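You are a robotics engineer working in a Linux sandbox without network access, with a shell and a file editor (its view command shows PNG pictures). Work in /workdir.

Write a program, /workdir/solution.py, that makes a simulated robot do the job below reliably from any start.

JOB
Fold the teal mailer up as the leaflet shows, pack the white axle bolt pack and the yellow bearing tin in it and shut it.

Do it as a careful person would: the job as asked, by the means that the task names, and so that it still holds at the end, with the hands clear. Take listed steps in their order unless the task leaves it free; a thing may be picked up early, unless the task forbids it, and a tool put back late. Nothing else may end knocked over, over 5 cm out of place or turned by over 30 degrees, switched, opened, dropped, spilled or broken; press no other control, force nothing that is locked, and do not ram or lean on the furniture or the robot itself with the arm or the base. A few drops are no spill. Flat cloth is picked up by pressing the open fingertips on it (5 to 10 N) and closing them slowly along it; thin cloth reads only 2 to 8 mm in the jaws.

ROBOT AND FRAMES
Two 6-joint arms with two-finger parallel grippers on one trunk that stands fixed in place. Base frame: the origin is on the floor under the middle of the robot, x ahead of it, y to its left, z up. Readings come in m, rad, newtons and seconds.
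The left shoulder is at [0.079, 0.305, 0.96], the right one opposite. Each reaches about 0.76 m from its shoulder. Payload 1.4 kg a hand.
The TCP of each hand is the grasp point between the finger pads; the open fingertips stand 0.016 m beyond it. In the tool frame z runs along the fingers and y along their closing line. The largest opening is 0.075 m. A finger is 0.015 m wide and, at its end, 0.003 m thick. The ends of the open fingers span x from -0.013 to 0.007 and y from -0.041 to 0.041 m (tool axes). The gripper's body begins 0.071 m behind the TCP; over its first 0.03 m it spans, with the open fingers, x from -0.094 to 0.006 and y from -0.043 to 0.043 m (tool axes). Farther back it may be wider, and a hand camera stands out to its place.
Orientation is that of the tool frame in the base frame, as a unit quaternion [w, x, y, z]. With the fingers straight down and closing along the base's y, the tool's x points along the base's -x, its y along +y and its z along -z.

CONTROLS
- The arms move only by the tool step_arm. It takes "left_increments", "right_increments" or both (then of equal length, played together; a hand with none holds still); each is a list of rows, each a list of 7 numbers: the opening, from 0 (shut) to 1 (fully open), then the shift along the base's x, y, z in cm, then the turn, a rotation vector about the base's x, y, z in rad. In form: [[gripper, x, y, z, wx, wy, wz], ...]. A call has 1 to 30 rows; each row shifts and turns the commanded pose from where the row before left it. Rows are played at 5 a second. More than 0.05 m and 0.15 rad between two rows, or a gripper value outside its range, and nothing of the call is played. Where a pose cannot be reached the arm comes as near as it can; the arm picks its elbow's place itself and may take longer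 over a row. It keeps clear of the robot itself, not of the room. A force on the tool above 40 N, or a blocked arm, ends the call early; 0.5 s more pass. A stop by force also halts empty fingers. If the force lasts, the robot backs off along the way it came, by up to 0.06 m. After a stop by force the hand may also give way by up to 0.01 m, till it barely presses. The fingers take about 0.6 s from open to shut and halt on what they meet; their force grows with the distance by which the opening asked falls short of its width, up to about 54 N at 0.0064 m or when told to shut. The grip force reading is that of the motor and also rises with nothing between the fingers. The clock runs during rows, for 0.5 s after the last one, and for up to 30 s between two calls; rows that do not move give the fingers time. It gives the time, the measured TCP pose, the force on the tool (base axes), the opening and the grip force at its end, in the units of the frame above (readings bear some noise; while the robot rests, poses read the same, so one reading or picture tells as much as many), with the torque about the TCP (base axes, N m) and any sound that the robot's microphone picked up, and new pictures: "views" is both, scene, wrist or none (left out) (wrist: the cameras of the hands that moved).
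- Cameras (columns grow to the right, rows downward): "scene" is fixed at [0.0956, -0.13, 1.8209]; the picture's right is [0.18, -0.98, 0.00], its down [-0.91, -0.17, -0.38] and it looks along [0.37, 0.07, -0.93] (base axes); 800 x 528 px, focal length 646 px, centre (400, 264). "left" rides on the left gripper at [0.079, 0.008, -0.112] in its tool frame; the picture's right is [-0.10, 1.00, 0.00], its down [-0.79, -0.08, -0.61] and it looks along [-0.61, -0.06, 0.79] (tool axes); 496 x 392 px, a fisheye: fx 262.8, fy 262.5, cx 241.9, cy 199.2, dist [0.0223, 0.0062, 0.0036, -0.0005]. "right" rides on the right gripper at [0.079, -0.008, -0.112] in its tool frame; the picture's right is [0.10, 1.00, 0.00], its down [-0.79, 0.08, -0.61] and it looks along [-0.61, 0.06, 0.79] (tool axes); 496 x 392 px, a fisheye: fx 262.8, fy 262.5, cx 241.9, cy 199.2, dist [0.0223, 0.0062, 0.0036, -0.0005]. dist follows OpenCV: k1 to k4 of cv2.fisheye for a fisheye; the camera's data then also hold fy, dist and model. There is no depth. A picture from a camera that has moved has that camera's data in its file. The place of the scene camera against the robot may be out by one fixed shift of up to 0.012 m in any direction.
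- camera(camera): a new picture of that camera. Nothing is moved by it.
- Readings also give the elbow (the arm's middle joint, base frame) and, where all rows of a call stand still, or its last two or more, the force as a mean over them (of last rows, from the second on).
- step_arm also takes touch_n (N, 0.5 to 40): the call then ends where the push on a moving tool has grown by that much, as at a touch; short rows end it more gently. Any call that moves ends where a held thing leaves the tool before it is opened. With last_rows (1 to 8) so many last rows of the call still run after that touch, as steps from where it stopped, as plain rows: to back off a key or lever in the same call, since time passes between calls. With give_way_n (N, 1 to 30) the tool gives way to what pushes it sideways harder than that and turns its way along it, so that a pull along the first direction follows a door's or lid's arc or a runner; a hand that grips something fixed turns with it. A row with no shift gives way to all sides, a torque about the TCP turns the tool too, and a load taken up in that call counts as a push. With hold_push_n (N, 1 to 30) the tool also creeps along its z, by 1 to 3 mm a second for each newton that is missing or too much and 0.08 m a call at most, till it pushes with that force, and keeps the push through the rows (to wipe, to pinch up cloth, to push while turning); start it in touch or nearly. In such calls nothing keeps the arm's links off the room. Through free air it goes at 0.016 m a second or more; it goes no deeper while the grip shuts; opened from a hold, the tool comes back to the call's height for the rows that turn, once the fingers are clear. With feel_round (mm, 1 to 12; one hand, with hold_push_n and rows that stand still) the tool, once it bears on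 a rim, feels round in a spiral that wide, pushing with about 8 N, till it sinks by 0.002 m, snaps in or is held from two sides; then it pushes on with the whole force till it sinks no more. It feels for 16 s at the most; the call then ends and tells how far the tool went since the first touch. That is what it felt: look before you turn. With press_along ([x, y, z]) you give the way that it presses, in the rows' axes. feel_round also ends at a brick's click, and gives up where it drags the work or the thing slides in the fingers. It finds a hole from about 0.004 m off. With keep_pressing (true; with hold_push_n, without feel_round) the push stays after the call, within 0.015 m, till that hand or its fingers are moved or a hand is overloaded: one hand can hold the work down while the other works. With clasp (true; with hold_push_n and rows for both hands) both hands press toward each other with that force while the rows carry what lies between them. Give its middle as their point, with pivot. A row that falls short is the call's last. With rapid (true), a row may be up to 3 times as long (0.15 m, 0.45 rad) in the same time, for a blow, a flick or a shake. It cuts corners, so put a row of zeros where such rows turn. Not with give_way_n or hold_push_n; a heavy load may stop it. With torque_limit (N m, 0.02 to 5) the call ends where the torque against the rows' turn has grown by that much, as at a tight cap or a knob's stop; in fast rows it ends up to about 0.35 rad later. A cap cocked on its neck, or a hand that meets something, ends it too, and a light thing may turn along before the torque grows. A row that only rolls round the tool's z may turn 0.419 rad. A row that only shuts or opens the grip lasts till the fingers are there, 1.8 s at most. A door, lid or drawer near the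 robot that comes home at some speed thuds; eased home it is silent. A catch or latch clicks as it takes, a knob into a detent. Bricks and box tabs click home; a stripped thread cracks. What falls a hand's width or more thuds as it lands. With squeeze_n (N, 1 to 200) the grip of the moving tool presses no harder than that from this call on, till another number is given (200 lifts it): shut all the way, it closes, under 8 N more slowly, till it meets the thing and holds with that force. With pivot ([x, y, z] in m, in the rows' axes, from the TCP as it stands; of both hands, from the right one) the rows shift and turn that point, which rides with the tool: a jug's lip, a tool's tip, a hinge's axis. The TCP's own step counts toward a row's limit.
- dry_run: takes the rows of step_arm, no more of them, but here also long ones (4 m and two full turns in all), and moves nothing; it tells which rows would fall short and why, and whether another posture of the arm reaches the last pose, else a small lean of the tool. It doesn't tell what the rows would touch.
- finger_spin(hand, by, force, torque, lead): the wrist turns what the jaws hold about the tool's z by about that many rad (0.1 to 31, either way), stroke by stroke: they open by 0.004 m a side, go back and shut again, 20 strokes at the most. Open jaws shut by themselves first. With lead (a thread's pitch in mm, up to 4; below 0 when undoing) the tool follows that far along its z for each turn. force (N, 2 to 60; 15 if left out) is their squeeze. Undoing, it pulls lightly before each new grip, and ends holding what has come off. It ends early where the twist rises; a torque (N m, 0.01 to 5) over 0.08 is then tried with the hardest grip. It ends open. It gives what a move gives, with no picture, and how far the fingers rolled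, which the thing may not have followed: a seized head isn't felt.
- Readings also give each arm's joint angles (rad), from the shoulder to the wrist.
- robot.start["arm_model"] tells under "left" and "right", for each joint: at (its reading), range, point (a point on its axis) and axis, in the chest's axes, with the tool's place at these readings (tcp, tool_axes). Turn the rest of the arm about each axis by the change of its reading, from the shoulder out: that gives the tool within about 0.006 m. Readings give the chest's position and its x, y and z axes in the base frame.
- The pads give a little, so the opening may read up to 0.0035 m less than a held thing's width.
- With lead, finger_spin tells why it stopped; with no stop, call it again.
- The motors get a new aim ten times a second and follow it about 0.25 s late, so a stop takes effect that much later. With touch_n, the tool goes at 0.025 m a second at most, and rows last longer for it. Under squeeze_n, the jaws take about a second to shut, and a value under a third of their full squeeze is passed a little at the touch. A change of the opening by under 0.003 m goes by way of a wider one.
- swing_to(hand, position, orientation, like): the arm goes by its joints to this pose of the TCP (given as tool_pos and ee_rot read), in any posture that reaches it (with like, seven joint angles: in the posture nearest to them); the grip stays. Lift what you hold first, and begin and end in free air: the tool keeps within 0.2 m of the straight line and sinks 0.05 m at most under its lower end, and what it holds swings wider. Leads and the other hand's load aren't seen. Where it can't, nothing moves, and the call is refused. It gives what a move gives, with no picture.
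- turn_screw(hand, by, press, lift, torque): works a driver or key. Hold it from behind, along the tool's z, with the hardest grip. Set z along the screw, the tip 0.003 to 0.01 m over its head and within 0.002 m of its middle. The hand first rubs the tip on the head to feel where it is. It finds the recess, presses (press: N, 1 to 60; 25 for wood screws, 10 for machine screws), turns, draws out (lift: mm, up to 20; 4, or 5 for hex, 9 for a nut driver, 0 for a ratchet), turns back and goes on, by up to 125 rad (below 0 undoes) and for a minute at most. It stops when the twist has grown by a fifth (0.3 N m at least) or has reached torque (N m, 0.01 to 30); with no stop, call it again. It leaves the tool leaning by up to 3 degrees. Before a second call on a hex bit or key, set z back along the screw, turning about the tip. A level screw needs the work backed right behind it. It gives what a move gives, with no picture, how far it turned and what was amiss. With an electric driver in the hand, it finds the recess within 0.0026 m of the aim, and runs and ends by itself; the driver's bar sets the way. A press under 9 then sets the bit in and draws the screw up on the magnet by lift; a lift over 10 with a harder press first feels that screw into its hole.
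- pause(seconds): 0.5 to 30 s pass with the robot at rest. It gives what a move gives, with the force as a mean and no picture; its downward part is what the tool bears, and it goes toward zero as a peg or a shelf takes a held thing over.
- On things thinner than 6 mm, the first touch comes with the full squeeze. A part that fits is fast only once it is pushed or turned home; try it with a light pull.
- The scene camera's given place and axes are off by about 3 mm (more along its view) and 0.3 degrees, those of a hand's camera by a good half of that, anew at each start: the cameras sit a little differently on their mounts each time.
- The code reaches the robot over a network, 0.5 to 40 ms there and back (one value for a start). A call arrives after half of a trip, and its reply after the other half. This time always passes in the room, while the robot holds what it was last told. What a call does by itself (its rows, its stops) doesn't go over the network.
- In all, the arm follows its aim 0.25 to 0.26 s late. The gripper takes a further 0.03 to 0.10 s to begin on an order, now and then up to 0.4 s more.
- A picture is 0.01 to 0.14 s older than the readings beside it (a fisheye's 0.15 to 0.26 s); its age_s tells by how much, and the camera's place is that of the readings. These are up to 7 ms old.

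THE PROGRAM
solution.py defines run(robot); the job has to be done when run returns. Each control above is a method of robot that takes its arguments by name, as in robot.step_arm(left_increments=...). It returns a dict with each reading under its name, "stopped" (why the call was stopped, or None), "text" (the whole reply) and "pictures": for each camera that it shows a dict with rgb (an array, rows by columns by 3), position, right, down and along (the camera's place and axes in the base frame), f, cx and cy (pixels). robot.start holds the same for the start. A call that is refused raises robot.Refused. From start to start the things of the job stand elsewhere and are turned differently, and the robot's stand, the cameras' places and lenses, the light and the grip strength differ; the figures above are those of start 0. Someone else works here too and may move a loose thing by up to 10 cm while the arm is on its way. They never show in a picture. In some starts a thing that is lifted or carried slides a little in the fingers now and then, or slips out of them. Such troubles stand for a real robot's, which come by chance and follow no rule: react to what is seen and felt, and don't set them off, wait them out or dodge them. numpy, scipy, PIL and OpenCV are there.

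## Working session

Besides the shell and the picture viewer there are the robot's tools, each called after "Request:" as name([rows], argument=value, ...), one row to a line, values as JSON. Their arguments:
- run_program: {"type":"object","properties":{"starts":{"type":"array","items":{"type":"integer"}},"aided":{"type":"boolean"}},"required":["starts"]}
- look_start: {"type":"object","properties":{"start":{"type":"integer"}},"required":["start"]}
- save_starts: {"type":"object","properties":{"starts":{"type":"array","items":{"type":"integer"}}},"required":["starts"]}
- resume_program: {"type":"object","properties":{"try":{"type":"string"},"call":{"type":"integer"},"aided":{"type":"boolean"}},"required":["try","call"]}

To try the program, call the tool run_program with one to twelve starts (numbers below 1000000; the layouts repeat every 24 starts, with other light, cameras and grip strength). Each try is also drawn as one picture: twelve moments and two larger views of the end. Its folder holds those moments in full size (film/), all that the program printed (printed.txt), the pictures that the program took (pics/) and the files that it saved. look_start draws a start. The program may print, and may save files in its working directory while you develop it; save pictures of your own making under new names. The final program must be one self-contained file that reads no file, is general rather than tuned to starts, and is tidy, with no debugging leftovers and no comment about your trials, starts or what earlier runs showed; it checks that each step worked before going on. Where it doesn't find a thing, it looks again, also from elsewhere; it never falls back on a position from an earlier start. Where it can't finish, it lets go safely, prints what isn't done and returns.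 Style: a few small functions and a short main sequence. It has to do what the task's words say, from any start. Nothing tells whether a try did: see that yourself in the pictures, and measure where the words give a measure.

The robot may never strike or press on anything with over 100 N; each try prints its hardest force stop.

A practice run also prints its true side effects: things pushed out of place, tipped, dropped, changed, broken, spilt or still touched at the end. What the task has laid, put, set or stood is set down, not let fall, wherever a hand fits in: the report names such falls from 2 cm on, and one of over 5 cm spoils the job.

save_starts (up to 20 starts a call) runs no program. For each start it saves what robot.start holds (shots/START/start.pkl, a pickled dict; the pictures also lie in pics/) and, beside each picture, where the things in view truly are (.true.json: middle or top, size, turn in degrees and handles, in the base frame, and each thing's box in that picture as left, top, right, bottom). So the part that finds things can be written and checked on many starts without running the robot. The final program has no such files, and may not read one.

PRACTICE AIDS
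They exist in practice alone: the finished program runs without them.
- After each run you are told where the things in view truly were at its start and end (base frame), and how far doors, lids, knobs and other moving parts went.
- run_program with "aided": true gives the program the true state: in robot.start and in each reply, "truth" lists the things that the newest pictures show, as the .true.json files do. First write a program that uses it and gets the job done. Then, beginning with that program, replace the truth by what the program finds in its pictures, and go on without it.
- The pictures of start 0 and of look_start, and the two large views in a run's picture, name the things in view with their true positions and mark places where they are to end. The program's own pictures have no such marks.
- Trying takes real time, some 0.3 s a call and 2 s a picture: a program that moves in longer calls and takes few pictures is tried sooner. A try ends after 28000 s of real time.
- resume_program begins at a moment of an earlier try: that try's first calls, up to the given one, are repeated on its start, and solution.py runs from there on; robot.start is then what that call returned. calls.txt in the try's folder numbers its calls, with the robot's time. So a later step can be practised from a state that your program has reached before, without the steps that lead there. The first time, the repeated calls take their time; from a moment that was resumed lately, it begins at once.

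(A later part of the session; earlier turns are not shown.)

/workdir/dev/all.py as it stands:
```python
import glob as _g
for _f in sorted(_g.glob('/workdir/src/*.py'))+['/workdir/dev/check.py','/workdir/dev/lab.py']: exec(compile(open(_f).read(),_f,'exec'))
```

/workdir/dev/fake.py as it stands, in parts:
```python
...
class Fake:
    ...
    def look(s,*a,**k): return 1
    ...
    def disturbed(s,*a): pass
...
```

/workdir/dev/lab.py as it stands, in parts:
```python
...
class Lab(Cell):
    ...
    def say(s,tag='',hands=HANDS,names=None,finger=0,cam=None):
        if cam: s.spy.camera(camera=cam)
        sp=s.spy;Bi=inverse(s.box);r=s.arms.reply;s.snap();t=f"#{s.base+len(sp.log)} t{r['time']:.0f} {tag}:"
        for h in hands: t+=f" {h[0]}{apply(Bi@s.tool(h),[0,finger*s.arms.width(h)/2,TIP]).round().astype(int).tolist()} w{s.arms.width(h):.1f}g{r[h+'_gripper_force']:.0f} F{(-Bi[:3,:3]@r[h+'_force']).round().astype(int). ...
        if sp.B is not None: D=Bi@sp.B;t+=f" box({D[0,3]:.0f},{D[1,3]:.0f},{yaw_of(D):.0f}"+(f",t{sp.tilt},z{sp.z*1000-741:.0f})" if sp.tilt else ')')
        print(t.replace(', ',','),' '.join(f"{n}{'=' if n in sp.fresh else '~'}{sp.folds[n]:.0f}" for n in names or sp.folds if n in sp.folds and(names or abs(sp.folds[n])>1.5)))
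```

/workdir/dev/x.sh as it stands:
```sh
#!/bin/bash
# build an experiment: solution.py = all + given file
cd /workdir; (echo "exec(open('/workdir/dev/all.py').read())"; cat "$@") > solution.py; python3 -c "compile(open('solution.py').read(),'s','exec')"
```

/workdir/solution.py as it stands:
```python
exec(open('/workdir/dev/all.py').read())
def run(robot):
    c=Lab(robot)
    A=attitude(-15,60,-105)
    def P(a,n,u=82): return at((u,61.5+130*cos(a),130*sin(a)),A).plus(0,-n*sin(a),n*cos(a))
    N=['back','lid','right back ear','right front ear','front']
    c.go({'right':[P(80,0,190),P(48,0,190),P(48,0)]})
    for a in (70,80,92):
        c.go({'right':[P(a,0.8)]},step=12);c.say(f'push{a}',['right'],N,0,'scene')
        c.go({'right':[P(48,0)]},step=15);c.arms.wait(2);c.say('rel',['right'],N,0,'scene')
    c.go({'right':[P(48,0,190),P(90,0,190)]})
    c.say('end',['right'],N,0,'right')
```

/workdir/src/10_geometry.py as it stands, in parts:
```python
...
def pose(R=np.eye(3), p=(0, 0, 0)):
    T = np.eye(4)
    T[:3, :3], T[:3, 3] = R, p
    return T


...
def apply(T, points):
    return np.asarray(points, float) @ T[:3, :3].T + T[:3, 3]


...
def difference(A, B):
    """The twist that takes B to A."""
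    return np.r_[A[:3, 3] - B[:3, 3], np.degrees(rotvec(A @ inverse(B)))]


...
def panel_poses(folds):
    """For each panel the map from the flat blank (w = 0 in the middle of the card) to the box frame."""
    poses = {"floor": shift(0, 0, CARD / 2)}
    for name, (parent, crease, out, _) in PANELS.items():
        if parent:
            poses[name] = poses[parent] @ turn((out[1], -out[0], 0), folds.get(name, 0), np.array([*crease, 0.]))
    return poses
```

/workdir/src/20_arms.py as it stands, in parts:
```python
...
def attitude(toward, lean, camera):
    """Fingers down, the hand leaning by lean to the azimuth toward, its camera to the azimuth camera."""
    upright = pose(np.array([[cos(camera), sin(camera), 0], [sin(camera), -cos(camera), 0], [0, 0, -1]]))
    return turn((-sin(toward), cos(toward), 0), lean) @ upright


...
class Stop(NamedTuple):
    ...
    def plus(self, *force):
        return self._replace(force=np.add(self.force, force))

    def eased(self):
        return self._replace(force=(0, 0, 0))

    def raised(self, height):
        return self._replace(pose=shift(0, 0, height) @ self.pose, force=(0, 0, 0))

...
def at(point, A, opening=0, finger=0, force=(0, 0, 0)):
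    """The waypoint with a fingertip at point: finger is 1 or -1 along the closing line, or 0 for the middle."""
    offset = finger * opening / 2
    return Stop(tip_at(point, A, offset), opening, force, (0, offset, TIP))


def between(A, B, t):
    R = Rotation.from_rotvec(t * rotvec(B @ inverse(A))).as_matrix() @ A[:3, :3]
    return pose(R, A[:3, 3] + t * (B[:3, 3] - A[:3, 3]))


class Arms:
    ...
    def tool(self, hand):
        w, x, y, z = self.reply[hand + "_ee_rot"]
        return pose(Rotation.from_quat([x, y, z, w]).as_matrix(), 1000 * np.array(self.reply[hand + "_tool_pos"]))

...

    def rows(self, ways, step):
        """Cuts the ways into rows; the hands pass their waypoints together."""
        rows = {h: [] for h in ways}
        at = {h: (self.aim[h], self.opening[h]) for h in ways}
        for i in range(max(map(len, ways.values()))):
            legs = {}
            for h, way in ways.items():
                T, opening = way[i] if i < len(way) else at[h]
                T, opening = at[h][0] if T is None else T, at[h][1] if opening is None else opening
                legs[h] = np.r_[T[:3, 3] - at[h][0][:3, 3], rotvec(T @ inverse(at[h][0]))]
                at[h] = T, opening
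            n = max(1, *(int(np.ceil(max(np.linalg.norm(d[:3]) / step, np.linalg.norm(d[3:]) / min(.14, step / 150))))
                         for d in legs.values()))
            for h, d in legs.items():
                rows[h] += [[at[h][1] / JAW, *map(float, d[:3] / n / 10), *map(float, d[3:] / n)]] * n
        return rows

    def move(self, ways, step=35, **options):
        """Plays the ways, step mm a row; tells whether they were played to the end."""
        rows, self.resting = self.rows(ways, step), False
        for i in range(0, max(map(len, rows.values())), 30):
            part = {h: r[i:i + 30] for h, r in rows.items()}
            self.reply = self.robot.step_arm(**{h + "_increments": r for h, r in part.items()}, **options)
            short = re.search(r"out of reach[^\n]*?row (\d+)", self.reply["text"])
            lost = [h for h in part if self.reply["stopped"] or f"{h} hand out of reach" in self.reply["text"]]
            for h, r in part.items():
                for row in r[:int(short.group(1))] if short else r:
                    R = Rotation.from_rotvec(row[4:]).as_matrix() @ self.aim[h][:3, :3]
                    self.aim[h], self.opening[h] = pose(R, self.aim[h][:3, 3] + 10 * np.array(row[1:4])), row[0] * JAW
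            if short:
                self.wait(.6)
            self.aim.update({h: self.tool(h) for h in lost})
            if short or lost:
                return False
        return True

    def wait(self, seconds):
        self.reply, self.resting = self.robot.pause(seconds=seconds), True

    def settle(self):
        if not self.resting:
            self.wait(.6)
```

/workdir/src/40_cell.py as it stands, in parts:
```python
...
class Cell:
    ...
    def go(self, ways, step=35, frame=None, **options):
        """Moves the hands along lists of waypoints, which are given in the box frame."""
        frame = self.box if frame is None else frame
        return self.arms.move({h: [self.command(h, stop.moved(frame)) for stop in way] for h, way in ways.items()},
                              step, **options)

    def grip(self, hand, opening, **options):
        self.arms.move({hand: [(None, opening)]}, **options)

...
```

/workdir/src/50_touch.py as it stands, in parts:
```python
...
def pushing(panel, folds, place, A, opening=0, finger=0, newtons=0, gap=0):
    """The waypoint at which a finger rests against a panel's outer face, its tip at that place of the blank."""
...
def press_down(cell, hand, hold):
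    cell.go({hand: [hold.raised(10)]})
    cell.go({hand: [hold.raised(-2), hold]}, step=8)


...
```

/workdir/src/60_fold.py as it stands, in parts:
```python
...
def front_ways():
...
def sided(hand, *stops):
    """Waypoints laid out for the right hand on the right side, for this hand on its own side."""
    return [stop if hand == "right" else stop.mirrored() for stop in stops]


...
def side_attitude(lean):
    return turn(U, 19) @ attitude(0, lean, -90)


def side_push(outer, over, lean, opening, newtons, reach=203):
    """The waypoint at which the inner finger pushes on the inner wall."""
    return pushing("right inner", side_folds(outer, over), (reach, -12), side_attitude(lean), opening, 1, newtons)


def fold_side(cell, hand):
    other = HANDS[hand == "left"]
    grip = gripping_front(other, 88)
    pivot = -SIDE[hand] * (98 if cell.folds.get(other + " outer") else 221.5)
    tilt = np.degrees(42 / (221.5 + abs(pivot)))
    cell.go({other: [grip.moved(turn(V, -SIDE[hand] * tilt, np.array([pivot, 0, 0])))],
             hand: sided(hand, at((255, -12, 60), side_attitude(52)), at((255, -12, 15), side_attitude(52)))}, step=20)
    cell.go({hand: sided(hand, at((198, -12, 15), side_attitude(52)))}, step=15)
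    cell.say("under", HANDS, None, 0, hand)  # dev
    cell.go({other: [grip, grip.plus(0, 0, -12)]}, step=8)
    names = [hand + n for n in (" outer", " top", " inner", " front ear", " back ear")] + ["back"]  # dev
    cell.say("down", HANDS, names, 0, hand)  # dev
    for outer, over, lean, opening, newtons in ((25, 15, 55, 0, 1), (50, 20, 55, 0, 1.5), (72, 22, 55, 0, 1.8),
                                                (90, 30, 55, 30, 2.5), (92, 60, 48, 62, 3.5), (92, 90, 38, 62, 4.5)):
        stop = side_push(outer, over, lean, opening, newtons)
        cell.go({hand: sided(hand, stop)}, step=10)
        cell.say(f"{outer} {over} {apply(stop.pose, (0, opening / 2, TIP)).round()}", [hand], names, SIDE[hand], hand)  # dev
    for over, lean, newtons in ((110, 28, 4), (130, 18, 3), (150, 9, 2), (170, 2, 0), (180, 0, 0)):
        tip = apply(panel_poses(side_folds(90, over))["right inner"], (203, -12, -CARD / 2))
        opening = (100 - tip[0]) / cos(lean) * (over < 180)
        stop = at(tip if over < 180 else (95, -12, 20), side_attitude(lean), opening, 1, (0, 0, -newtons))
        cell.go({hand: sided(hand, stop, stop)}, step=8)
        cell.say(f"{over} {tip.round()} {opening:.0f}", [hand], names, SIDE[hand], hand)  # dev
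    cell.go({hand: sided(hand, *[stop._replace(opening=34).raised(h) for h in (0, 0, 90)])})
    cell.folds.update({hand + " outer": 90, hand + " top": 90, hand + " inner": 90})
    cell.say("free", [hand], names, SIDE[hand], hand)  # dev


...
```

Request:
resume_program(try="033_start4", call=149, aided=true)

```text
start 4: the program ran to its end; ended at 237 s after 18 calls; force stops 0; side effects: mailer front is still touched; picture: runs/034_start4/film.png
truly, at the start (base frame, m): teal mailer middle [0.408, -0.007, 0.741], turned -87.0 degrees; white axle bolt pack middle [0.44, -0.298, 0.751], turned -17.0 degrees; teal mailer inside top [0.412, -0.006, 0.743], turned -87.0 degrees; yellow bearing tin middle [0.468, 0.393, 0.75], turned 156.0 degrees; teal mailer right front ear middle [0.325, -0.133, 0.741], turned to -0.0 degrees (shut 90.0, open 0.0); teal mailer left inner wall middle [0.398, 0.186, 0.741], turned to 0.0 degrees (shut 90.0, open 0.0); teal mailer front wall middle [0.318, -0.011, 0.741], turned to 0.0 degrees (shut 90.0, open 0.0); teal mailer left wall top middle [0.4, 0.154, 0.741], turned to 0.0 degrees (shut 90.0, open 0.0); teal mailer left front ear middle [0.313, 0.111, 0.741], turned to -0.0 degrees (shut 90.0, open 0.0); teal mailer left outer wall middle [0.402, 0.121, 0.741], turned to 0.0 degrees (shut 90.0, open 0.0); teal mailer right outer wall middle [0.415, -0.134, 0.741], turned to 0.0 degrees (shut 90.0, open 0.0); teal mailer right wall top middle [0.417, -0.167, 0.741], turned to 0.0 degrees (shut 90.0, open 0.0); teal mailer right inner wall middle [0.418, -0.199, 0.741], turned to 0.0 degrees (shut 90.0, open 0.0); teal mailer left back ear middle [0.492, 0.12, 0.741], turned to 0.0 degrees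 (shut 90.0, open 0.0); teal mailer right back ear middle [0.504, -0.124, 0.741], turned to 0.0 degrees (shut 90.0, open 0.0); teal mailer back wall middle [0.499, -0.002, 0.741], turned to -0.0 degrees (shut 90.0, open 0.0)
truly, at the end (base frame, m): teal mailer middle [0.4, 0.0, 0.742], turned -90.0 degrees; white axle bolt pack middle [0.46, -0.292, 0.751], turned -18.0 degrees; teal mailer inside top [0.404, 0.0, 0.743], turned -90.0 degrees; yellow bearing tin middle [0.468, 0.393, 0.75], turned 156.0 degrees; teal mailer front wall middle [0.337, 0.0, 0.771], turned to 87.9 degrees (shut 90.0, open 0.0); teal mailer left front ear middle [0.336, 0.122, 0.77], turned to -1.0 degrees (shut 90.0, open 0.0); teal mailer right lid wing middle [0.488, -0.107, 0.859], turned to 12.3 degrees (shut 90.0, open 0.0); teal mailer left outer wall middle [0.399, 0.128, 0.742], turned to 1.0 degrees (shut 90.0, open 0.0); teal mailer left wall top middle [0.399, 0.161, 0.743], turned to -0.3 degrees (shut 90.0, open 0.0); teal mailer back wall middle [0.469, 0.001, 0.77], turned to 74.4 degrees (shut 90.0, open 0.0); teal mailer right inner wall middle [0.401, -0.193, 0.742], turned to 0.0 degrees (shut 90.0, open 0.0); teal mailer right front ear middle [0.365, -0.09, 0.771], turned to 100.8 degrees (shut 90.0, open 0.0); teal mailer right back ear middle [0.443, -0.093, 0.776], turned to 93.5 degrees (shut 90.0, open 0.0); teal mailer left back ear middle [0.468, 0.123, 0.769], turned to -0.5 degrees (shut 90.0, open 0.0); teal mailer right wall top middle [0.401, -0.16, 0.742], turned to 0.0 degrees (shut 90.0, open 0.0); teal mailer left inner wall middle [0.399, 0.194, 0.743], turned to 0.5 degrees (shut 90.0, open 0.0)
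truly, parts that move: teal mailer right front ear turns from 90 (shut) to 0 (open) degrees: -0 at the start, -1.1 to 168.8 on the way, 100.8 at the end; teal mailer left inner wall turns from 90 (shut) to 0 (open) degrees: 0 at the start, 0 to 0.6 on the way, 0.5 at the end; teal mailer front wall turns from 90 (shut) to 0 (open) degrees: 0 at the start, 0 to 92 on the way, 87.9 at the end; teal mailer left wall top turns from 90 (shut) to 0 (open) degrees: 0 at the start, -0.3 to 0 on the way, -0.3 at the end; teal mailer left front ear turns from 90 (shut) to 0 (open) degrees: -0 at the start, -1.1 to -0 on the way, -1 at the end; teal mailer left outer wall turns from 90 (shut) to 0 (open) degrees: 0 at the start, -0.1 to 1.1 on the way, 1 at the end; teal mailer right outer wall turns from 90 (shut) to 0 (open) degrees: 0 at the start, 0 to 0.4 on the way, 0.4 at the end; teal mailer right wall top turns from 90 (shut) to 0 (open) degrees: 0 at the start, 0 to 0 on the way, 0 at the end
resumed 149
#152 t218 push70: r[85,104,122] w0.0g40 F[0,4,1] D[-1.3,-0.5,0.0] box(-3,-2,-0) back=79 lid=1 right back ear=94 right front ear=101 front=88
#155 t222 rel: r[82,147,100] w0.0g40 F[0,2,-1] D[-1.6,3.1,-2.1] box(-3,-2,-0) back=74 lid=1 right back ear=94 right front ear=101 front=88
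#157 t224 push80: r[84,82,126] w0.0g40 F[0,-7,2] D[-1.4,0.2,-0.1] box(-3,-2,-0) back=87 lid=1 right back ear=94 right front ear=101 front=88
#160 t228 rel: r[83,146,99] w0.0g41 F[0,3,-1] D[-2.4,4.6,-2.8] box(-2,-2,-0) back=74 lid=1 right back ear=94 right front ear=101 front=88
#162 t230 push92: r[85,57,128] w0.0g40 F[-1,-4,2] D[-0.5,-1.8,0.6] box(-2,-3,-0,t4,z5) back=92 lid=2 right back ear=94 right front ear=101 front=92
#165 t235 rel: r[82,147,99] w0.0g40 F[0,4,0] D[-1.6,3.4,-2.2] box(-2,-2,-0) back=74 lid=1 right back ear=94 right front ear=101 front=88
#167 t237 end: r[190,65,128] w0.0g40 F[-1,-5,1] D[1.6,-2.8,1.6] box(-2,-2,-0) back=74 lid~1 right back ear=94 right front ear=101 front=88
```

```bash
cd /workdir
sed -i 's/" back ear")\] + \["back"\]/" back ear")] + ["back", "front"]/' src/60_fold.py
cat > dev/e13.py <<'E'
def run(robot):
    c=Lab(robot)
    A=attitude(-15,60,-105)
    def P(a,n,u=82): return at((u,61.5+130*cos(a),130*sin(a)),A).plus(0,-n*sin(a),n*cos(a))
    c.go({'right':[P(80,0,190),P(48,0,190),P(48,0),P(76,.8),P(55,0),P(55,0,190),P(90,0,190)]},step=25)
    c.folds['back']=74
    fold_side(c,'right')
E
dev/x.sh dev/e13.py; python3 - <<'E'
s=open('/workdir/dev/lab.py').read()
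s=s.replace('''f"{n}{'=' if''','''f"{''.join(w[0] for w in n.split()) if ' ' in n else n}{'=' if''')
open('/workdir/dev/lab.py','w').write(s)
E
```

```text
(no output)
```

Request:
resume_program(try="033_start4", call=149, aided=true)

```text
start 4: the program ran to its end; ended at 244 s after 31 calls; force stops 0; side effects: mailer front is still touched; picture: runs/035_start4/film.png
truly, at the start (base frame, m): teal mailer middle [0.408, -0.007, 0.741], turned -87.0 degrees; white axle bolt pack middle [0.44, -0.298, 0.751], turned -17.0 degrees; teal mailer inside top [0.412, -0.006, 0.743], turned -87.0 degrees; yellow bearing tin middle [0.468, 0.393, 0.75], turned 156.0 degrees; teal mailer right front ear middle [0.325, -0.133, 0.741], turned to -0.0 degrees (shut 90.0, open 0.0); teal mailer left inner wall middle [0.398, 0.186, 0.741], turned to 0.0 degrees (shut 90.0, open 0.0); teal mailer front wall middle [0.318, -0.011, 0.741], turned to 0.0 degrees (shut 90.0, open 0.0); teal mailer left wall top middle [0.4, 0.154, 0.741], turned to 0.0 degrees (shut 90.0, open 0.0); teal mailer left front ear middle [0.313, 0.111, 0.741], turned to -0.0 degrees (shut 90.0, open 0.0); teal mailer left outer wall middle [0.402, 0.121, 0.741], turned to 0.0 degrees (shut 90.0, open 0.0); teal mailer right outer wall middle [0.415, -0.134, 0.741], turned to 0.0 degrees (shut 90.0, open 0.0); teal mailer right wall top middle [0.417, -0.167, 0.741], turned to 0.0 degrees (shut 90.0, open 0.0); teal mailer right inner wall middle [0.418, -0.199, 0.741], turned to 0.0 degrees (shut 90.0, open 0.0); teal mailer left back ear middle [0.492, 0.12, 0.741], turned to 0.0 degrees (shut 90.0, open 0.0); teal mailer right back ear middle [0.504, -0.124, 0.741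], turned to 0.0 degrees (shut 90.0, open 0.0); teal mailer back wall middle [0.499, -0.002, 0.741], turned to -0.0 degrees (shut 90.0, open 0.0)
truly, at the end (base frame, m): teal mailer middle [0.399, -0.001, 0.742], turned -90.0 degrees; white axle bolt pack middle [0.46, -0.292, 0.751], turned -18.0 degrees; teal mailer inside top [0.403, -0.001, 0.744], turned -90.0 degrees; yellow bearing tin middle [0.468, 0.393, 0.75], turned 156.0 degrees; teal mailer right inner wall middle [0.399, -0.116, 0.816], turned to 61.0 degrees (shut 90.0, open 0.0); teal mailer front wall middle [0.337, 0.0, 0.772], turned to 88.1 degrees (shut 90.0, open 0.0); teal mailer left front ear middle [0.336, 0.122, 0.769], turned to -1.0 degrees (shut 90.0, open 0.0); teal mailer right wall top middle [0.4, -0.137, 0.793], turned to 25.7 degrees (shut 90.0, open 0.0); teal mailer right front ear middle [0.364, -0.092, 0.772], turned to 97.6 degrees (shut 90.0, open 0.0); teal mailer right outer wall middle [0.399, -0.117, 0.767], turned to 50.7 degrees (shut 90.0, open 0.0); teal mailer right back ear middle [0.443, -0.096, 0.778], turned to 88.7 degrees (shut 90.0, open 0.0); teal mailer left outer wall middle [0.399, 0.127, 0.742], turned to 0.9 degrees (shut 90.0, open 0.0); teal mailer right lid wing middle [0.49, -0.108, 0.86], turned to 12.2 degrees (shut 90.0, open 0.0); teal mailer left wall top middle [0.399, 0.16, 0.742], turned to 1.2 degrees (shut 90.0, open 0.0); teal mailer back wall middle [0.469, 0.0, 0.771], turned to 73.7 degrees (shut 90.0, open 0.0); teal mailer left back ear middle [0.469, 0.122, 0.768], turned to -0.5 degrees (shut 90.0, open 0.0)
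truly, parts that move: teal mailer right front ear turns from 90 (shut) to 0 (open) degrees: -0 at the start, -0 to 101 on the way, 97.6 at the end; teal mailer left inner wall turns from 90 (shut) to 0 (open) degrees: 0 at the start, 0 to 0.5 on the way, 0.5 at the end; teal mailer front wall turns from 90 (shut) to 0 (open) degrees: 0 at the start, 0 to 88.2 on the way, 88.1 at the end; teal mailer left wall top turns from 90 (shut) to 0 (open) degrees: 0 at the start, -0.3 to 3.4 on the way, 1.2 at the end; teal mailer left front ear turns from 90 (shut) to 0 (open) degrees: -0 at the start, -1.1 to -0 on the way, -1 at the end; teal mailer left outer wall turns from 90 (shut) to 0 (open) degrees: 0 at the start, 0 to 2.1 on the way, 0.9 at the end; teal mailer right outer wall turns from 90 (shut) to 0 (open) degrees: 0 at the start, 0 to 90.7 on the way, 50.7 at the end; teal mailer right wall top turns from 90 (shut) to 0 (open) degrees: 0 at the start, 0 to 50.5 on the way, 25.7 at the end
resumed 149
#154 t224 under: l[-51,-61,39] w2.4g52 F[-1,-1,-2] D[0.9,0.7,-2.6] r[204,-12,16] w0.0g40 F[-2,-2,2] D[-4.6,2.0,-2.6] box(-5,-2,-0,t6,z14) rfe=101 front=88 lt=3 lo=2 rbe=94 back=74 rw~12
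#156 t226 down: l[-48,-63,28] w2.4g52 F[4,4,-17] D[5.3,2.3,-18.4] r[203,-12,15] w0.0g40 F[-2,-2,1] D[-3.7,1.4,-1.8] box(-4,-2,-0) ro=10 rt=6 ri=6 rfe=101 rbe=94 back=73 front=88
#158 t228 25 15 [193. -12.  48.]: r[198,-13,45] w0.0g40 F[-2,-1,3] D[-3.4,1.5,0.0] box(-4,-2,-0) ro=18 rt=10 ri=9 rfe=101 rbe=94 back=73 front=88
#160 t229 50 20 [157. -12.  88.]: r[158,-12,88] w0.0g40 F[-2,-2,1] D[-3.1,0.9,-0.0] box(-4,-2,-0) ro=49 rt=8 ri=8 rfe=101 rbe=94 back=73 front=88
#162 t231 72 22 [118. -12. 104.]: r[120,-14,103] w0.0g40 F[-2,-1,1] D[-3.7,1.0,-1.0] box(-4,-2,-0) ro=72 rt=8 ri=7 rfe=101 rbe=94 back=73 front=88
#164 t232 90 30 [ 79. -12. 102.]: r[81,-16,107] w30.0g0 F[-3,1,-4] D[-7.0,4.7,-6.7] box(-4,-2,-0) ro=91 rt=11 ri=9 rfe=101 rbe=94 back=73 front=88
#166 t234 92 60 [ 59. -12.  88.]: r[60,-16,93] w62.3g1 F[-1,-1,-2] D[-5.0,3.5,-7.9] box(-4,-2,-0) ro=91 rt=38 ri=13 rfe=101 rbe=95 back=73 front=88
#168 t235 92 90 [ 52. -12.  67.]: r[53,-15,66] w62.4g1 F[-1,4,-4] D[-2.3,2.7,-7.0] box(-4,-2,-0) ro=91 rt=50 ri=40 rfe=101 rbe=98 back=73 front=88
#170 t236 110 [ 55. -12.  53.] 51: r[55,-14,55] w50.3g0 F[-1,-1,-4] D[-3.0,3.3,-8.4] box(-4,-2,-0) ro=91 rt=38 ri=73 rfe=101 rbe=95 back=73 front=88
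  | stopped in row 4 (right hand): the held thing left the tool; the commanded pose is now the measured one
#172 t238 130 [ 61. -12.  40.] 41: r[59,-12,52] w40.9g4 F[1,-2,-1] D[0.0,0.0,0.0] box(-4,-2,1) ro=90 rt=30 ri=89 rfe=101 rbe=92 back=73 front=88
#174 t240 150 [ 71. -12.  30.] 30: r[66,-11,48] w31.5g15 F[-5,4,-12] D[-5.0,4.5,-14.5] box(-5,-2,1) ro=90 rt=23 ri=105 rfe=101 rbe=91 back=74 front=88
#176 t241 170 [ 83. -12.  23.] 17: r[69,-11,46] w27.4g46 F[-5,4,-12] D[-3.4,2.9,-12.2] box(-5,-2,1) ro=90 rt=24 ri=111 rfe=99 rbe=89 back=75 front=88
#178 t242 180 [ 90. -12.  22.] 0: r[70,-10,45] w26.8g42 F[-4,4,-14] D[-3.0,4.2,-14.1] box(-5,-2,1) ro=90 rt=26 ri=111 rfe=98 rbe=89 back=75 front=88
#180 t244 free: r[79,-14,105] w33.5g0 F[1,1,1] D[-0.8,0.8,1.1] box(-1,-3,-0,t1,z1) ro=51 rt=26 ri=61 rfe=98 rbe=89 back=74 front=88
```

```bash
cd /workdir; python3 - <<'E'
s=open('src/60_fold.py').read()
a=s.index("    for outer, over, lean, opening, newtons in ((25");b=s.index("    cell.folds.update({hand + \" outer\"")
s=s[:a]+'''    cell.go({hand: sided(hand, *[side_push(*stage) for stage in (
        (22, 15, 52, 0, 1), (48, 18, 52, 0, 1.5), (72, 18, 52, 0, 1.8), (90, 25, 52, 30, 2.5), (91, 58, 48, 62, 3.5))])}, step=10)
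    cell.say("up", [hand], names, SIDE[hand], hand)  # dev
    for over in (85, 105, 125, 145, 160, 172):
        stop = rolling(over)
        cell.go({hand: sided(hand, stop, stop)}, step=6, squeeze_n=12)
        cell.say(f"{over} {apply(stop.pose, stop.point).round()} {stop.opening:.0f}", [hand], names, SIDE[hand], hand)  # dev
    for n in (12, 25, 200):
        cell.go({hand: sided(hand, *[stop._replace(opening=0)] * 6)}, squeeze_n=n)
        cell.say(f"pinch {n}", [hand], names, SIDE[hand], hand)  # dev
    cell.go({hand: sided(hand, *[stop._replace(opening=34).raised(h) for h in (0, 0, 90)])})
'''+s[b:]
s=s.replace('''def fold_side(''','''def rolling(over):
    """The waypoint at which the inner finger has turned the inner wall by over, the other one backing the outer wall."""
    top = min(90, .65 * over)
    T = panel_poses({"right outer": 90, "right top": top, "right inner": over - top})["right inner"]
    inner, outer = apply(T, (204, -12, -CARD / 2)), np.array([100.5, -12, 22])
    gap = inner - outer
    A = side_attitude(np.degrees(np.arctan2(gap[2], -gap[0])) * np.clip((185 - over) / 40, 0, 1))
    return at(inner, A, np.linalg.norm(gap), 1, 3.5 * T[:3, 0] + 5 * T[:3, 2] * np.clip((175 - over) / 80, 0, 1))


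def fold_side(''')
open('src/60_fold.py','w').write(s)
s=open('src/20_arms.py').read()
a=s.index("    def move(self");b=s.index("    def wait(self")
s=s[:a]+'''    def move(self, ways, step=35, **options):
        """Plays the ways, step mm a row; tells whether they were played to the end."""
        rows, retries = self.rows(ways, step), 3
        while any(rows.values()):
            self.reply = self.robot.step_arm(**{h + "_increments": self.increments(h, r[:30]) for h, r in rows.items()},
                                             **options)
            text, self.resting = self.reply["text"], False
            cut = re.search(r"(?:stopped in|out of reach[^\\n]*?) row (\\d+)", text)
            played = int(cut.group(1)) if cut else 30
            lost = [h for h in rows if self.reply["stopped"] or f"{h} hand out of reach" in text]
            if "out of reach" in text:
                self.wait(.6)
            for h, r in rows.items():
                self.aim[h], self.opening[h] = r[:played][-1]
                rows[h] = r[played:]
            self.aim.update({h: self.tool(h) for h in lost})
            if lost:
                retries -= 1
                if retries < 0 or "left the tool" not in text:
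                    return False
                rows = self.rows({h: r or [ways[h][-1]] for h, r in rows.items()}, step)
        return True

'''+s[b:]
a=s.index("    def rows(self");b=s.index("    def move(self")
s=s[:a]+'''    def rows(self, ways, step):
        """Cuts the ways into short steps; the hands pass their waypoints together."""
        rows = {h: [(self.aim[h], self.opening[h])] for h in ways}
        for i in range(max(map(len, ways.values()))):
            goals = {h: way[i] if i < len(way) else rows[h][-1] for h, way in ways.items()}
            legs = [difference(T, rows[h][-1][0]) for h, (T, _) in goals.items()]
            n = int(max(max(np.linalg.norm(d[:3]) / step, np.linalg.norm(d[3:]) / min(8, .38 * step)) for d in legs)) + 1
            for h, (T, opening) in goals.items():
                rows[h] += [(between(rows[h][-1][0], T, (k + 1) / n), opening) for k in range(n)]
        return {h: r[1:] for h, r in rows.items()}

    def increments(self, hand, rows):
        before = [self.aim[hand]] + [T for T, _ in rows]
        steps = [(difference(T, A), opening) for (T, opening), A in zip(rows, before)]
        return [[float(opening / JAW), *map(float, d[:3] / 10), *map(float, np.radians(d[3:]))] for d, opening in steps]

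'''+s[b:]
open('src/20_arms.py','w').write(s)
s=open('src/40_cell.py').read()
s=s.replace("self.arms.move({hand: [(None, opening)]}, **options)","self.arms.move({hand: [(self.arms.aim[hand], opening)]}, **options)")
open('src/40_cell.py','w').write(s)
E
grep -h "out of reach\|stopped in" runs/0[23]*/printed.txt | cut -c1-110 | sort | uniq | head -8
cat > /tmp/a.py <<'E'
exec(open('/workdir/dev/all.py').read())
for o in (85,105,125,145,160,172):
    s=rolling(o);print(o,apply(s.pose,s.point).round(),round(s.opening),s.force.round(1),(-s.pose[:3,2]).round(2))
E
python3 /tmp/a.py
```

```text
  |  right hand out of reach, approached as far as the arm can: row 1 (row 1: the arm would meet the robot's b
  |  right hand out of reach, approached as far as the arm can: row 3 (row 3: the arm would meet the robot's b
  |  right hand out of reach, approached as far as the arm can: row 6 (row 6: joint 4 at its end (1 is at the 
  |  right hand out of reach, approached as far as the arm can: row 7 (row 7: joint 4 at its end (1 is at the 
  | right hand out of reach, approached as far as the arm can: row 1 (row 1: the arm can't take that pose from
  | right hand out of reach, approached as far as the arm can: row 12 (row 12: the arm can't take that pose fr
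  | right hand out of reach, approached as far as the arm can: row 18 (row 18: the arm is stretched; short by 
  | right hand out of reach, approached as far as the arm can: row 2 (row 2: joint 4 at its end (1 is at the s
85 [ 53. -12.  70.] 67 [-3.9  0.  -4.7] [ 0.71 -0.23  0.67]
105 [ 53. -12.  54.] 58 [-2.2  0.  -5.1] [ 0.56 -0.27  0.78]
125 [ 58. -12.  40.] 46 [-1.1  0.  -4.6] [ 0.39 -0.3   0.87]
145 [ 67. -12.  29.] 34 [-0.5  0.  -3.9] [ 0.2  -0.32  0.93]
160 [ 76. -12.  24.] 24 [-0.3  0.  -3.6] [ 0.04 -0.33  0.94]
172 [ 84. -12.  21.] 16 [-0.3  0.  -3.5] [-0.01 -0.33  0.95]
```

Request:
resume_program(try="033_start4", call=149, aided=true)

```text
start 4: the program ran to its end; ended at 251 s after 29 calls; force stops 0; side effects: mailer front is still touched; picture: runs/036_start4/film.png
truly, at the start (base frame, m): teal mailer middle [0.408, -0.007, 0.741], turned -87.0 degrees; white axle bolt pack middle [0.44, -0.298, 0.751], turned -17.0 degrees; teal mailer inside top [0.412, -0.006, 0.743], turned -87.0 degrees; yellow bearing tin middle [0.468, 0.393, 0.75], turned 156.0 degrees; teal mailer right front ear middle [0.325, -0.133, 0.741], turned to -0.0 degrees (shut 90.0, open 0.0); teal mailer left inner wall middle [0.398, 0.186, 0.741], turned to 0.0 degrees (shut 90.0, open 0.0); teal mailer front wall middle [0.318, -0.011, 0.741], turned to 0.0 degrees (shut 90.0, open 0.0); teal mailer left wall top middle [0.4, 0.154, 0.741], turned to 0.0 degrees (shut 90.0, open 0.0); teal mailer left front ear middle [0.313, 0.111, 0.741], turned to -0.0 degrees (shut 90.0, open 0.0); teal mailer left outer wall middle [0.402, 0.121, 0.741], turned to 0.0 degrees (shut 90.0, open 0.0); teal mailer right outer wall middle [0.415, -0.134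, 0.741], turned to 0.0 degrees (shut 90.0, open 0.0); teal mailer right wall top middle [0.417, -0.167, 0.741], turned to 0.0 degrees (shut 90.0, open 0.0); teal mailer right inner wall middle [0.418, -0.199, 0.741], turned to 0.0 degrees (shut 90.0, open 0.0); teal mailer left back ear middle [0.492, 0.12, 0.741], turned to 0.0 degrees (shut 90.0, open 0.0); teal mailer right back ear middle [0.504, -0.124, 0.741], turned to 0.0 degrees (shut 90.0, open 0.0); teal mailer back wall middle [0.499, -0.002, 0.741], turned to -0.0 degrees (shut 90.0, open 0.0)
truly, at the end (base frame, m): teal mailer middle [0.4, 0.002, 0.742], turned -89.0 degrees; white axle bolt pack middle [0.46, -0.292, 0.751], turned -18.0 degrees; teal mailer inside top [0.404, 0.002, 0.743], turned -89.0 degrees; yellow bearing tin middle [0.468, 0.393, 0.75], turned 156.0 degrees; teal mailer front wall middle [0.338, 0.002, 0.771], turned to 88.2 degrees (shut 90.0, open 0.0); teal mailer right inner wall middle [0.401, -0.11, 0.81], turned to 67.7 degrees (shut 90.0, open 0.0); teal mailer left front ear middle [0.336, 0.124, 0.77], turned to -1.0 degrees (shut 90.0, open 0.0); teal mailer right wall top middle [0.402, -0.134, 0.791], turned to 27.2 degrees (shut 90.0, open 0.0); teal mailer right front ear middle [0.366, -0.092, 0.771], turned to 91.3 degrees (shut 90.0, open 0.0); teal mailer left outer wall middle [0.399, 0.13, 0.742], turned to 0.8 degrees (shut 90.0, open 0.0); teal mailer right outer wall middle [0.401, -0.115, 0.765], turned to 51.4 degrees (shut 90.0, open 0.0); teal mailer right back ear middle [0.444, -0.093, 0.776], turned to 87.9 degrees (shut 90.0, open 0.0); teal mailer right lid wing middle [0.49, -0.105, 0.859], turned to 12.3 degrees (shut 90.0, open 0.0);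 teal mailer left wall top middle [0.399, 0.163, 0.742], turned to 1.2 degrees (shut 90.0, open 0.0); teal mailer back wall middle [0.47, 0.003, 0.77], turned to 74.3 degrees (shut 90.0, open 0.0); teal mailer left back ear middle [0.468, 0.125, 0.769], turned to -0.5 degrees (shut 90.0, open 0.0)
truly, parts that move: teal mailer right front ear turns from 90 (shut) to 0 (open) degrees: -0 at the start, -0 to 100.8 on the way, 91.3 at the end; teal mailer left inner wall turns from 90 (shut) to 0 (open) degrees: 0 at the start, 0 to 0.5 on the way, 0.5 at the end; teal mailer front wall turns from 90 (shut) to 0 (open) degrees: 0 at the start, 0 to 88.2 on the way, 88.2 at the end; teal mailer left wall top turns from 90 (shut) to 0 (open) degrees: 0 at the start, -0.3 to 3.4 on the way, 1.2 at the end; teal mailer left front ear turns from 90 (shut) to 0 (open) degrees: -0 at the start, -1.1 to -0 on the way, -1 at the end; teal mailer left outer wall turns from 90 (shut) to 0 (open) degrees: 0 at the start, 0 to 2.2 on the way, 0.8 at the end; teal mailer right outer wall turns from 90 (shut) to 0 (open) degrees: 0 at the start, 0 to 90.8 on the way, 51.4 at the end; teal mailer right wall top turns from 90 (shut) to 0 (open) degrees: 0 at the start, 0 to 55.7 on the way, 27.2 at the end
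resumed 149
#154 t224 under: l[-51,-61,39] w2.4g52 F[-1,-1,-2] D[1.8,0.9,-2.9] r[204,-12,15] w0.0g40 F[-3,-2,0] D[-4.9,2.3,-2.4] box(-5,-2,-0,t6,z14) rfe=101 front=88 lt=3 lo=2 rbe=94 back=74 rw~12
#156 t226 down: l[-48,-63,28] w2.4g52 F[5,3,-15] D[5.1,2.1,-18.0] r[204,-12,14] w0.0g40 F[-2,0,2] D[-3.9,2.0,-2.2] box(-5,-2,-0) ro=10 rt=6 ri=6 rfe=101 rbe=94 back=73 front=88
#158 t231 up: r[61,-15,95] w62.4g1 F[0,3,-4] D[-4.6,3.7,-7.6] box(-4,-2,-0) ro=91 rt=36 ri=13 rfe=101 rbe=95 back=73 front=88
#160 t233 85 [ 53. -12.  70.] 67: r[50,-16,75] w67.2g1 F[-2,0,-4] D[-6.0,4.1,-9.8] box(-4,-2,-0) ro=91 rt=56 ri=22 rfe=101 rbe=100 back=73 front=88
#162 t236 105 [ 53. -12.  54.] 58: r[50,-15,55] w60.0g0 F[0,-3,-1] D[-3.0,2.2,-6.9] box(-4,-2,-0) ro=90 rt=42 ri=66 rfe=101 rbe=94 back=73 front=88
#164 t237 125 [ 58. -12.  40.] 46: r[55,-13,46] w46.7g2 F[-2,0,-5] D[-3.8,3.1,-9.6] box(-4,-2,-0) ro=91 rt=32 ri=90 rfe=101 rbe=94 back=74 front=88
#166 t240 145 [ 67. -12.  29.] 34: r[60,-13,42] w38.9g10 F[-3,4,-9] D[-3.6,4.0,-12.8] box(-4,-2,-0) ro=90 rt=27 ri=102 rfe=101 rbe=91 back=74 front=88
#168 t242 160 [ 76. -12.  24.] 24: r[63,-12,40] w35.7g10 F[-2,4,-9] D[-2.7,4.5,-14.1] box(-4,-2,1) ro=89 rt=28 ri=106 rfe=99 rbe=89 back=75 front=88
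#170 t243 172 [ 84. -12.  21.] 16: r[63,-11,39] w35.1g7 F[-2,3,-10] D[-2.8,5.1,-14.9] box(-4,-2,1) ro=89 rt=30 ri=107 rfe=98 rbe=89 back=76 front=88
#172 t244 pinch 12: r[65,-10,38] w34.1g8 F[0,2,-9] D[-2.0,4.4,-13.8] box(-4,-2,1) ro=89 rt=31 ri=108 rfe=97 rbe=89 back=76 front=88
#174 t247 pinch 25: r[71,-10,37] w27.9g22 F[-2,3,-10] D[-2.0,4.7,-14.0] box(-4,-2,1) ro=89 rt=33 ri=112 rfe=95 rbe=89 back=78 front=88
#176 t249 pinch 200: r[81,-10,37] w17.9g40 F[-1,1,-10] D[-2.7,4.7,-14.5] box(-4,-2,1) ro=90 rt=43 ri=117 rfe=92 rbe=90 back=79 front=88
#178 t251 free: r[78,-14,111] w33.7g0 F[0,0,1] D[-1.5,1.5,-1.4] box(-4,-2,1) ro=51 rt=27 ri=68 rfe=91 rbe=88 back=74 front=88
```

```bash
cd /workdir; cat > dev/e14.py <<'E'
def run(robot):
    c=Lab(robot)
    c.go({'right':[at((100,-100,110),attitude(-60,30,0))],'left':[at((-60,-20,130),attitude(180,10,180))]})
    c.disturbed(3,1);c.look('left',{'front':3});c.look('right',{'front':3})
    hold,entry,arc=front_ways()
    c.go({'left':[hold.raised(70)],'right':[arc[3].eased().raised(60),arc[3].eased()]})
    press_down(c,'left',hold._replace(force=(0,0,-14)))
    c.go({'right':arc[4:]},step=8)
    N=['front','right front ear','left front ear','right outer']
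    c.arms.wait(1);c.say('6',['right'],N,1,'right')
    for a,n in((142,10),(146,16),(150,24)):
        c.go({'right':[pushing("front",{"front":a},(22,-108),attitude(-25,28,0),40,1,n)]},step=6);c.arms.wait(2);c.say(f'{n}',['right'],N,1,'right')
    c.arms.wait(12);c.say('held',['right'],N,1,'right')
    c.go({"right":[s.eased() for s in arc[-1:2:-1]]+[arc[3].raised(70)]},step=10);c.say('free',['right'],N,1,'right')
E
dev/x.sh dev/e14.py
```

```text
(no output)
```

Request:
resume_program(try="029_start4", call=66, aided=true)

```text
start 4: the program ran to its end; ended at 119 s after 23 calls; force stops 0; side effects: mailer is still touched; picture: runs/037_start4/film.png
truly, at the start (base frame, m): teal mailer middle [0.408, -0.007, 0.741], turned -87.0 degrees; white axle bolt pack middle [0.44, -0.298, 0.751], turned -17.0 degrees; teal mailer inside top [0.412, -0.006, 0.743], turned -87.0 degrees; yellow bearing tin middle [0.468, 0.393, 0.75], turned 156.0 degrees; teal mailer right front ear middle [0.325, -0.133, 0.741], turned to -0.0 degrees (shut 90.0, open 0.0); teal mailer left inner wall middle [0.398, 0.186, 0.741], turned to 0.0 degrees (shut 90.0, open 0.0); teal mailer front wall middle [0.318, -0.011, 0.741], turned to 0.0 degrees (shut 90.0, open 0.0); teal mailer left wall top middle [0.4, 0.154, 0.741], turned to 0.0 degrees (shut 90.0, open 0.0); teal mailer left front ear middle [0.313, 0.111, 0.741], turned to -0.0 degrees (shut 90.0, open 0.0); teal mailer left outer wall middle [0.402, 0.121, 0.741], turned to 0.0 degrees (shut 90.0, open 0.0); teal mailer right outer wall middle [0.415, -0.134, 0.741], turned to 0.0 degrees (shut 90.0, open 0.0); teal mailer right wall top middle [0.417, -0.167, 0.741], turned to 0.0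 degrees (shut 90.0, open 0.0); teal mailer right inner wall middle [0.418, -0.199, 0.741], turned to 0.0 degrees (shut 90.0, open 0.0); teal mailer left back ear middle [0.492, 0.12, 0.741], turned to 0.0 degrees (shut 90.0, open 0.0); teal mailer right back ear middle [0.504, -0.124, 0.741], turned to 0.0 degrees (shut 90.0, open 0.0); teal mailer back wall middle [0.499, -0.002, 0.741], turned to -0.0 degrees (shut 90.0, open 0.0)
truly, at the end (base frame, m): teal mailer middle [0.41, -0.01, 0.741], turned -84.0 degrees; white axle bolt pack middle [0.44, -0.298, 0.751], turned -17.0 degrees; teal mailer inside top [0.414, -0.01, 0.743], turned -84.0 degrees; yellow bearing tin middle [0.468, 0.393, 0.75], turned 156.0 degrees; teal mailer left outer wall middle [0.398, 0.117, 0.742], turned to 0.1 degrees (shut 90.0, open 0.0); teal mailer front wall middle [0.353, -0.016, 0.771], turned to 96.7 degrees (shut 90.0, open 0.0); teal mailer left front ear middle [0.322, 0.096, 0.772], turned to -45.1 degrees (shut 90.0, open 0.0); teal mailer left wall top middle [0.394, 0.15, 0.742], turned to -0.1 degrees (shut 90.0, open 0.0); teal mailer left back ear middle [0.487, 0.12, 0.742], turned to 0.0 degrees (shut 90.0, open 0.0); teal mailer back wall middle [0.501, -0.001, 0.741], turned to 0.0 degrees (shut 90.0, open 0.0); teal mailer right front ear middle [0.345, -0.132, 0.772], turned to -45.1 degrees (shut 90.0, open 0.0); teal mailer left inner wall middle [0.391, 0.182, 0.742], turned to -0.0 degrees (shut 90.0, open 0.0); teal mailer right outer wall middle [0.423, -0.138, 0.742], turned to 0.1 degrees (shut 90.0, open 0.0); teal mailer left lid wing middle [0.58, 0.116, 0.742], turned to 0.0 degrees (shut 90.0, open 0.0); teal mailer lid middle [0.59, 0.008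, 0.742], turned to -0.0 degrees (shut 90.0, open 0.0); teal mailer right back ear middle [0.512, -0.123, 0.742], turned to 0.0 degrees (shut 90.0, open 0.0)
truly, parts that move: teal mailer right front ear turns from 90 (shut) to 0 (open) degrees: -0 at the start, -78.9 to -0 on the way, -45.1 at the end; teal mailer left inner wall turns from 90 (shut) to 0 (open) degrees: 0 at the start, 0 to 0 on the way, -0 at the end; teal mailer front wall turns from 90 (shut) to 0 (open) degrees: 0 at the start, 0 to 161.4 on the way, 96.7 at the end; teal mailer left wall top turns from 90 (shut) to 0 (open) degrees: 0 at the start, -0.1 to 0 on the way, -0.1 at the end; teal mailer left front ear turns from 90 (shut) to 0 (open) degrees: -0 at the start, -78.9 to -0 on the way, -45.1 at the end; teal mailer left outer wall turns from 90 (shut) to 0 (open) degrees: 0 at the start, 0 to 0.1 on the way, 0.1 at the end; teal mailer right outer wall turns from 90 (shut) to 0 (open) degrees: 0 at the start, 0 to 0.1 on the way, 0.1 at the end; teal mailer right wall top turns from 90 (shut) to 0 (open) degrees: 0 at the start, 0 to 0 on the way, -0 at the end
resumed 66
  look1 l 0.95 moved(1,-1,0.1) front:79(80)
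  look2 r 0.93 moved(0,1,0.1) front:81(80)
#76 t90 6: r[18,-17,43] w40.3g1 F[-1,5,-6] D[-0.3,3.5,-5.8] box(-5,-4,0) front=139 rfe=-10 lfe=-10 ro=0
#79 t94 10: r[18,-14,40] w40.3g1 F[-1,6,-7] D[-0.5,5.6,-8.8] box(-5,-4,0) front=143 rfe=-19 lfe=-19 ro=0
#82 t97 16: r[18,-8,30] w40.3g1 F[0,6,-8] D[0.3,6.3,-9.4] box(-5,-4,0) front=155 rfe=-57 lfe=-57 ro=0
#85 t101 24: r[18,-5,24] w40.5g2 F[-1,11,-17] D[-0.4,10.3,-16.2] box(-5,-4,0) front=161 rfe=-79 lfe=-79 ro=0
#87 t114 held: r[19,-4,24] w40.5g2 F[-1,10,-17] D[-0.2,9.8,-15.7] box(-5,-4,0) front=161 rfe=-79 lfe=-79 ro=0
#89 t119 free: r[21,-83,109] w40.0g0 F[-1,0,2] D[1.0,-2.1,2.8] box(-5,-4,0) front=97 rfe=-45 lfe=-45 ro=0
```

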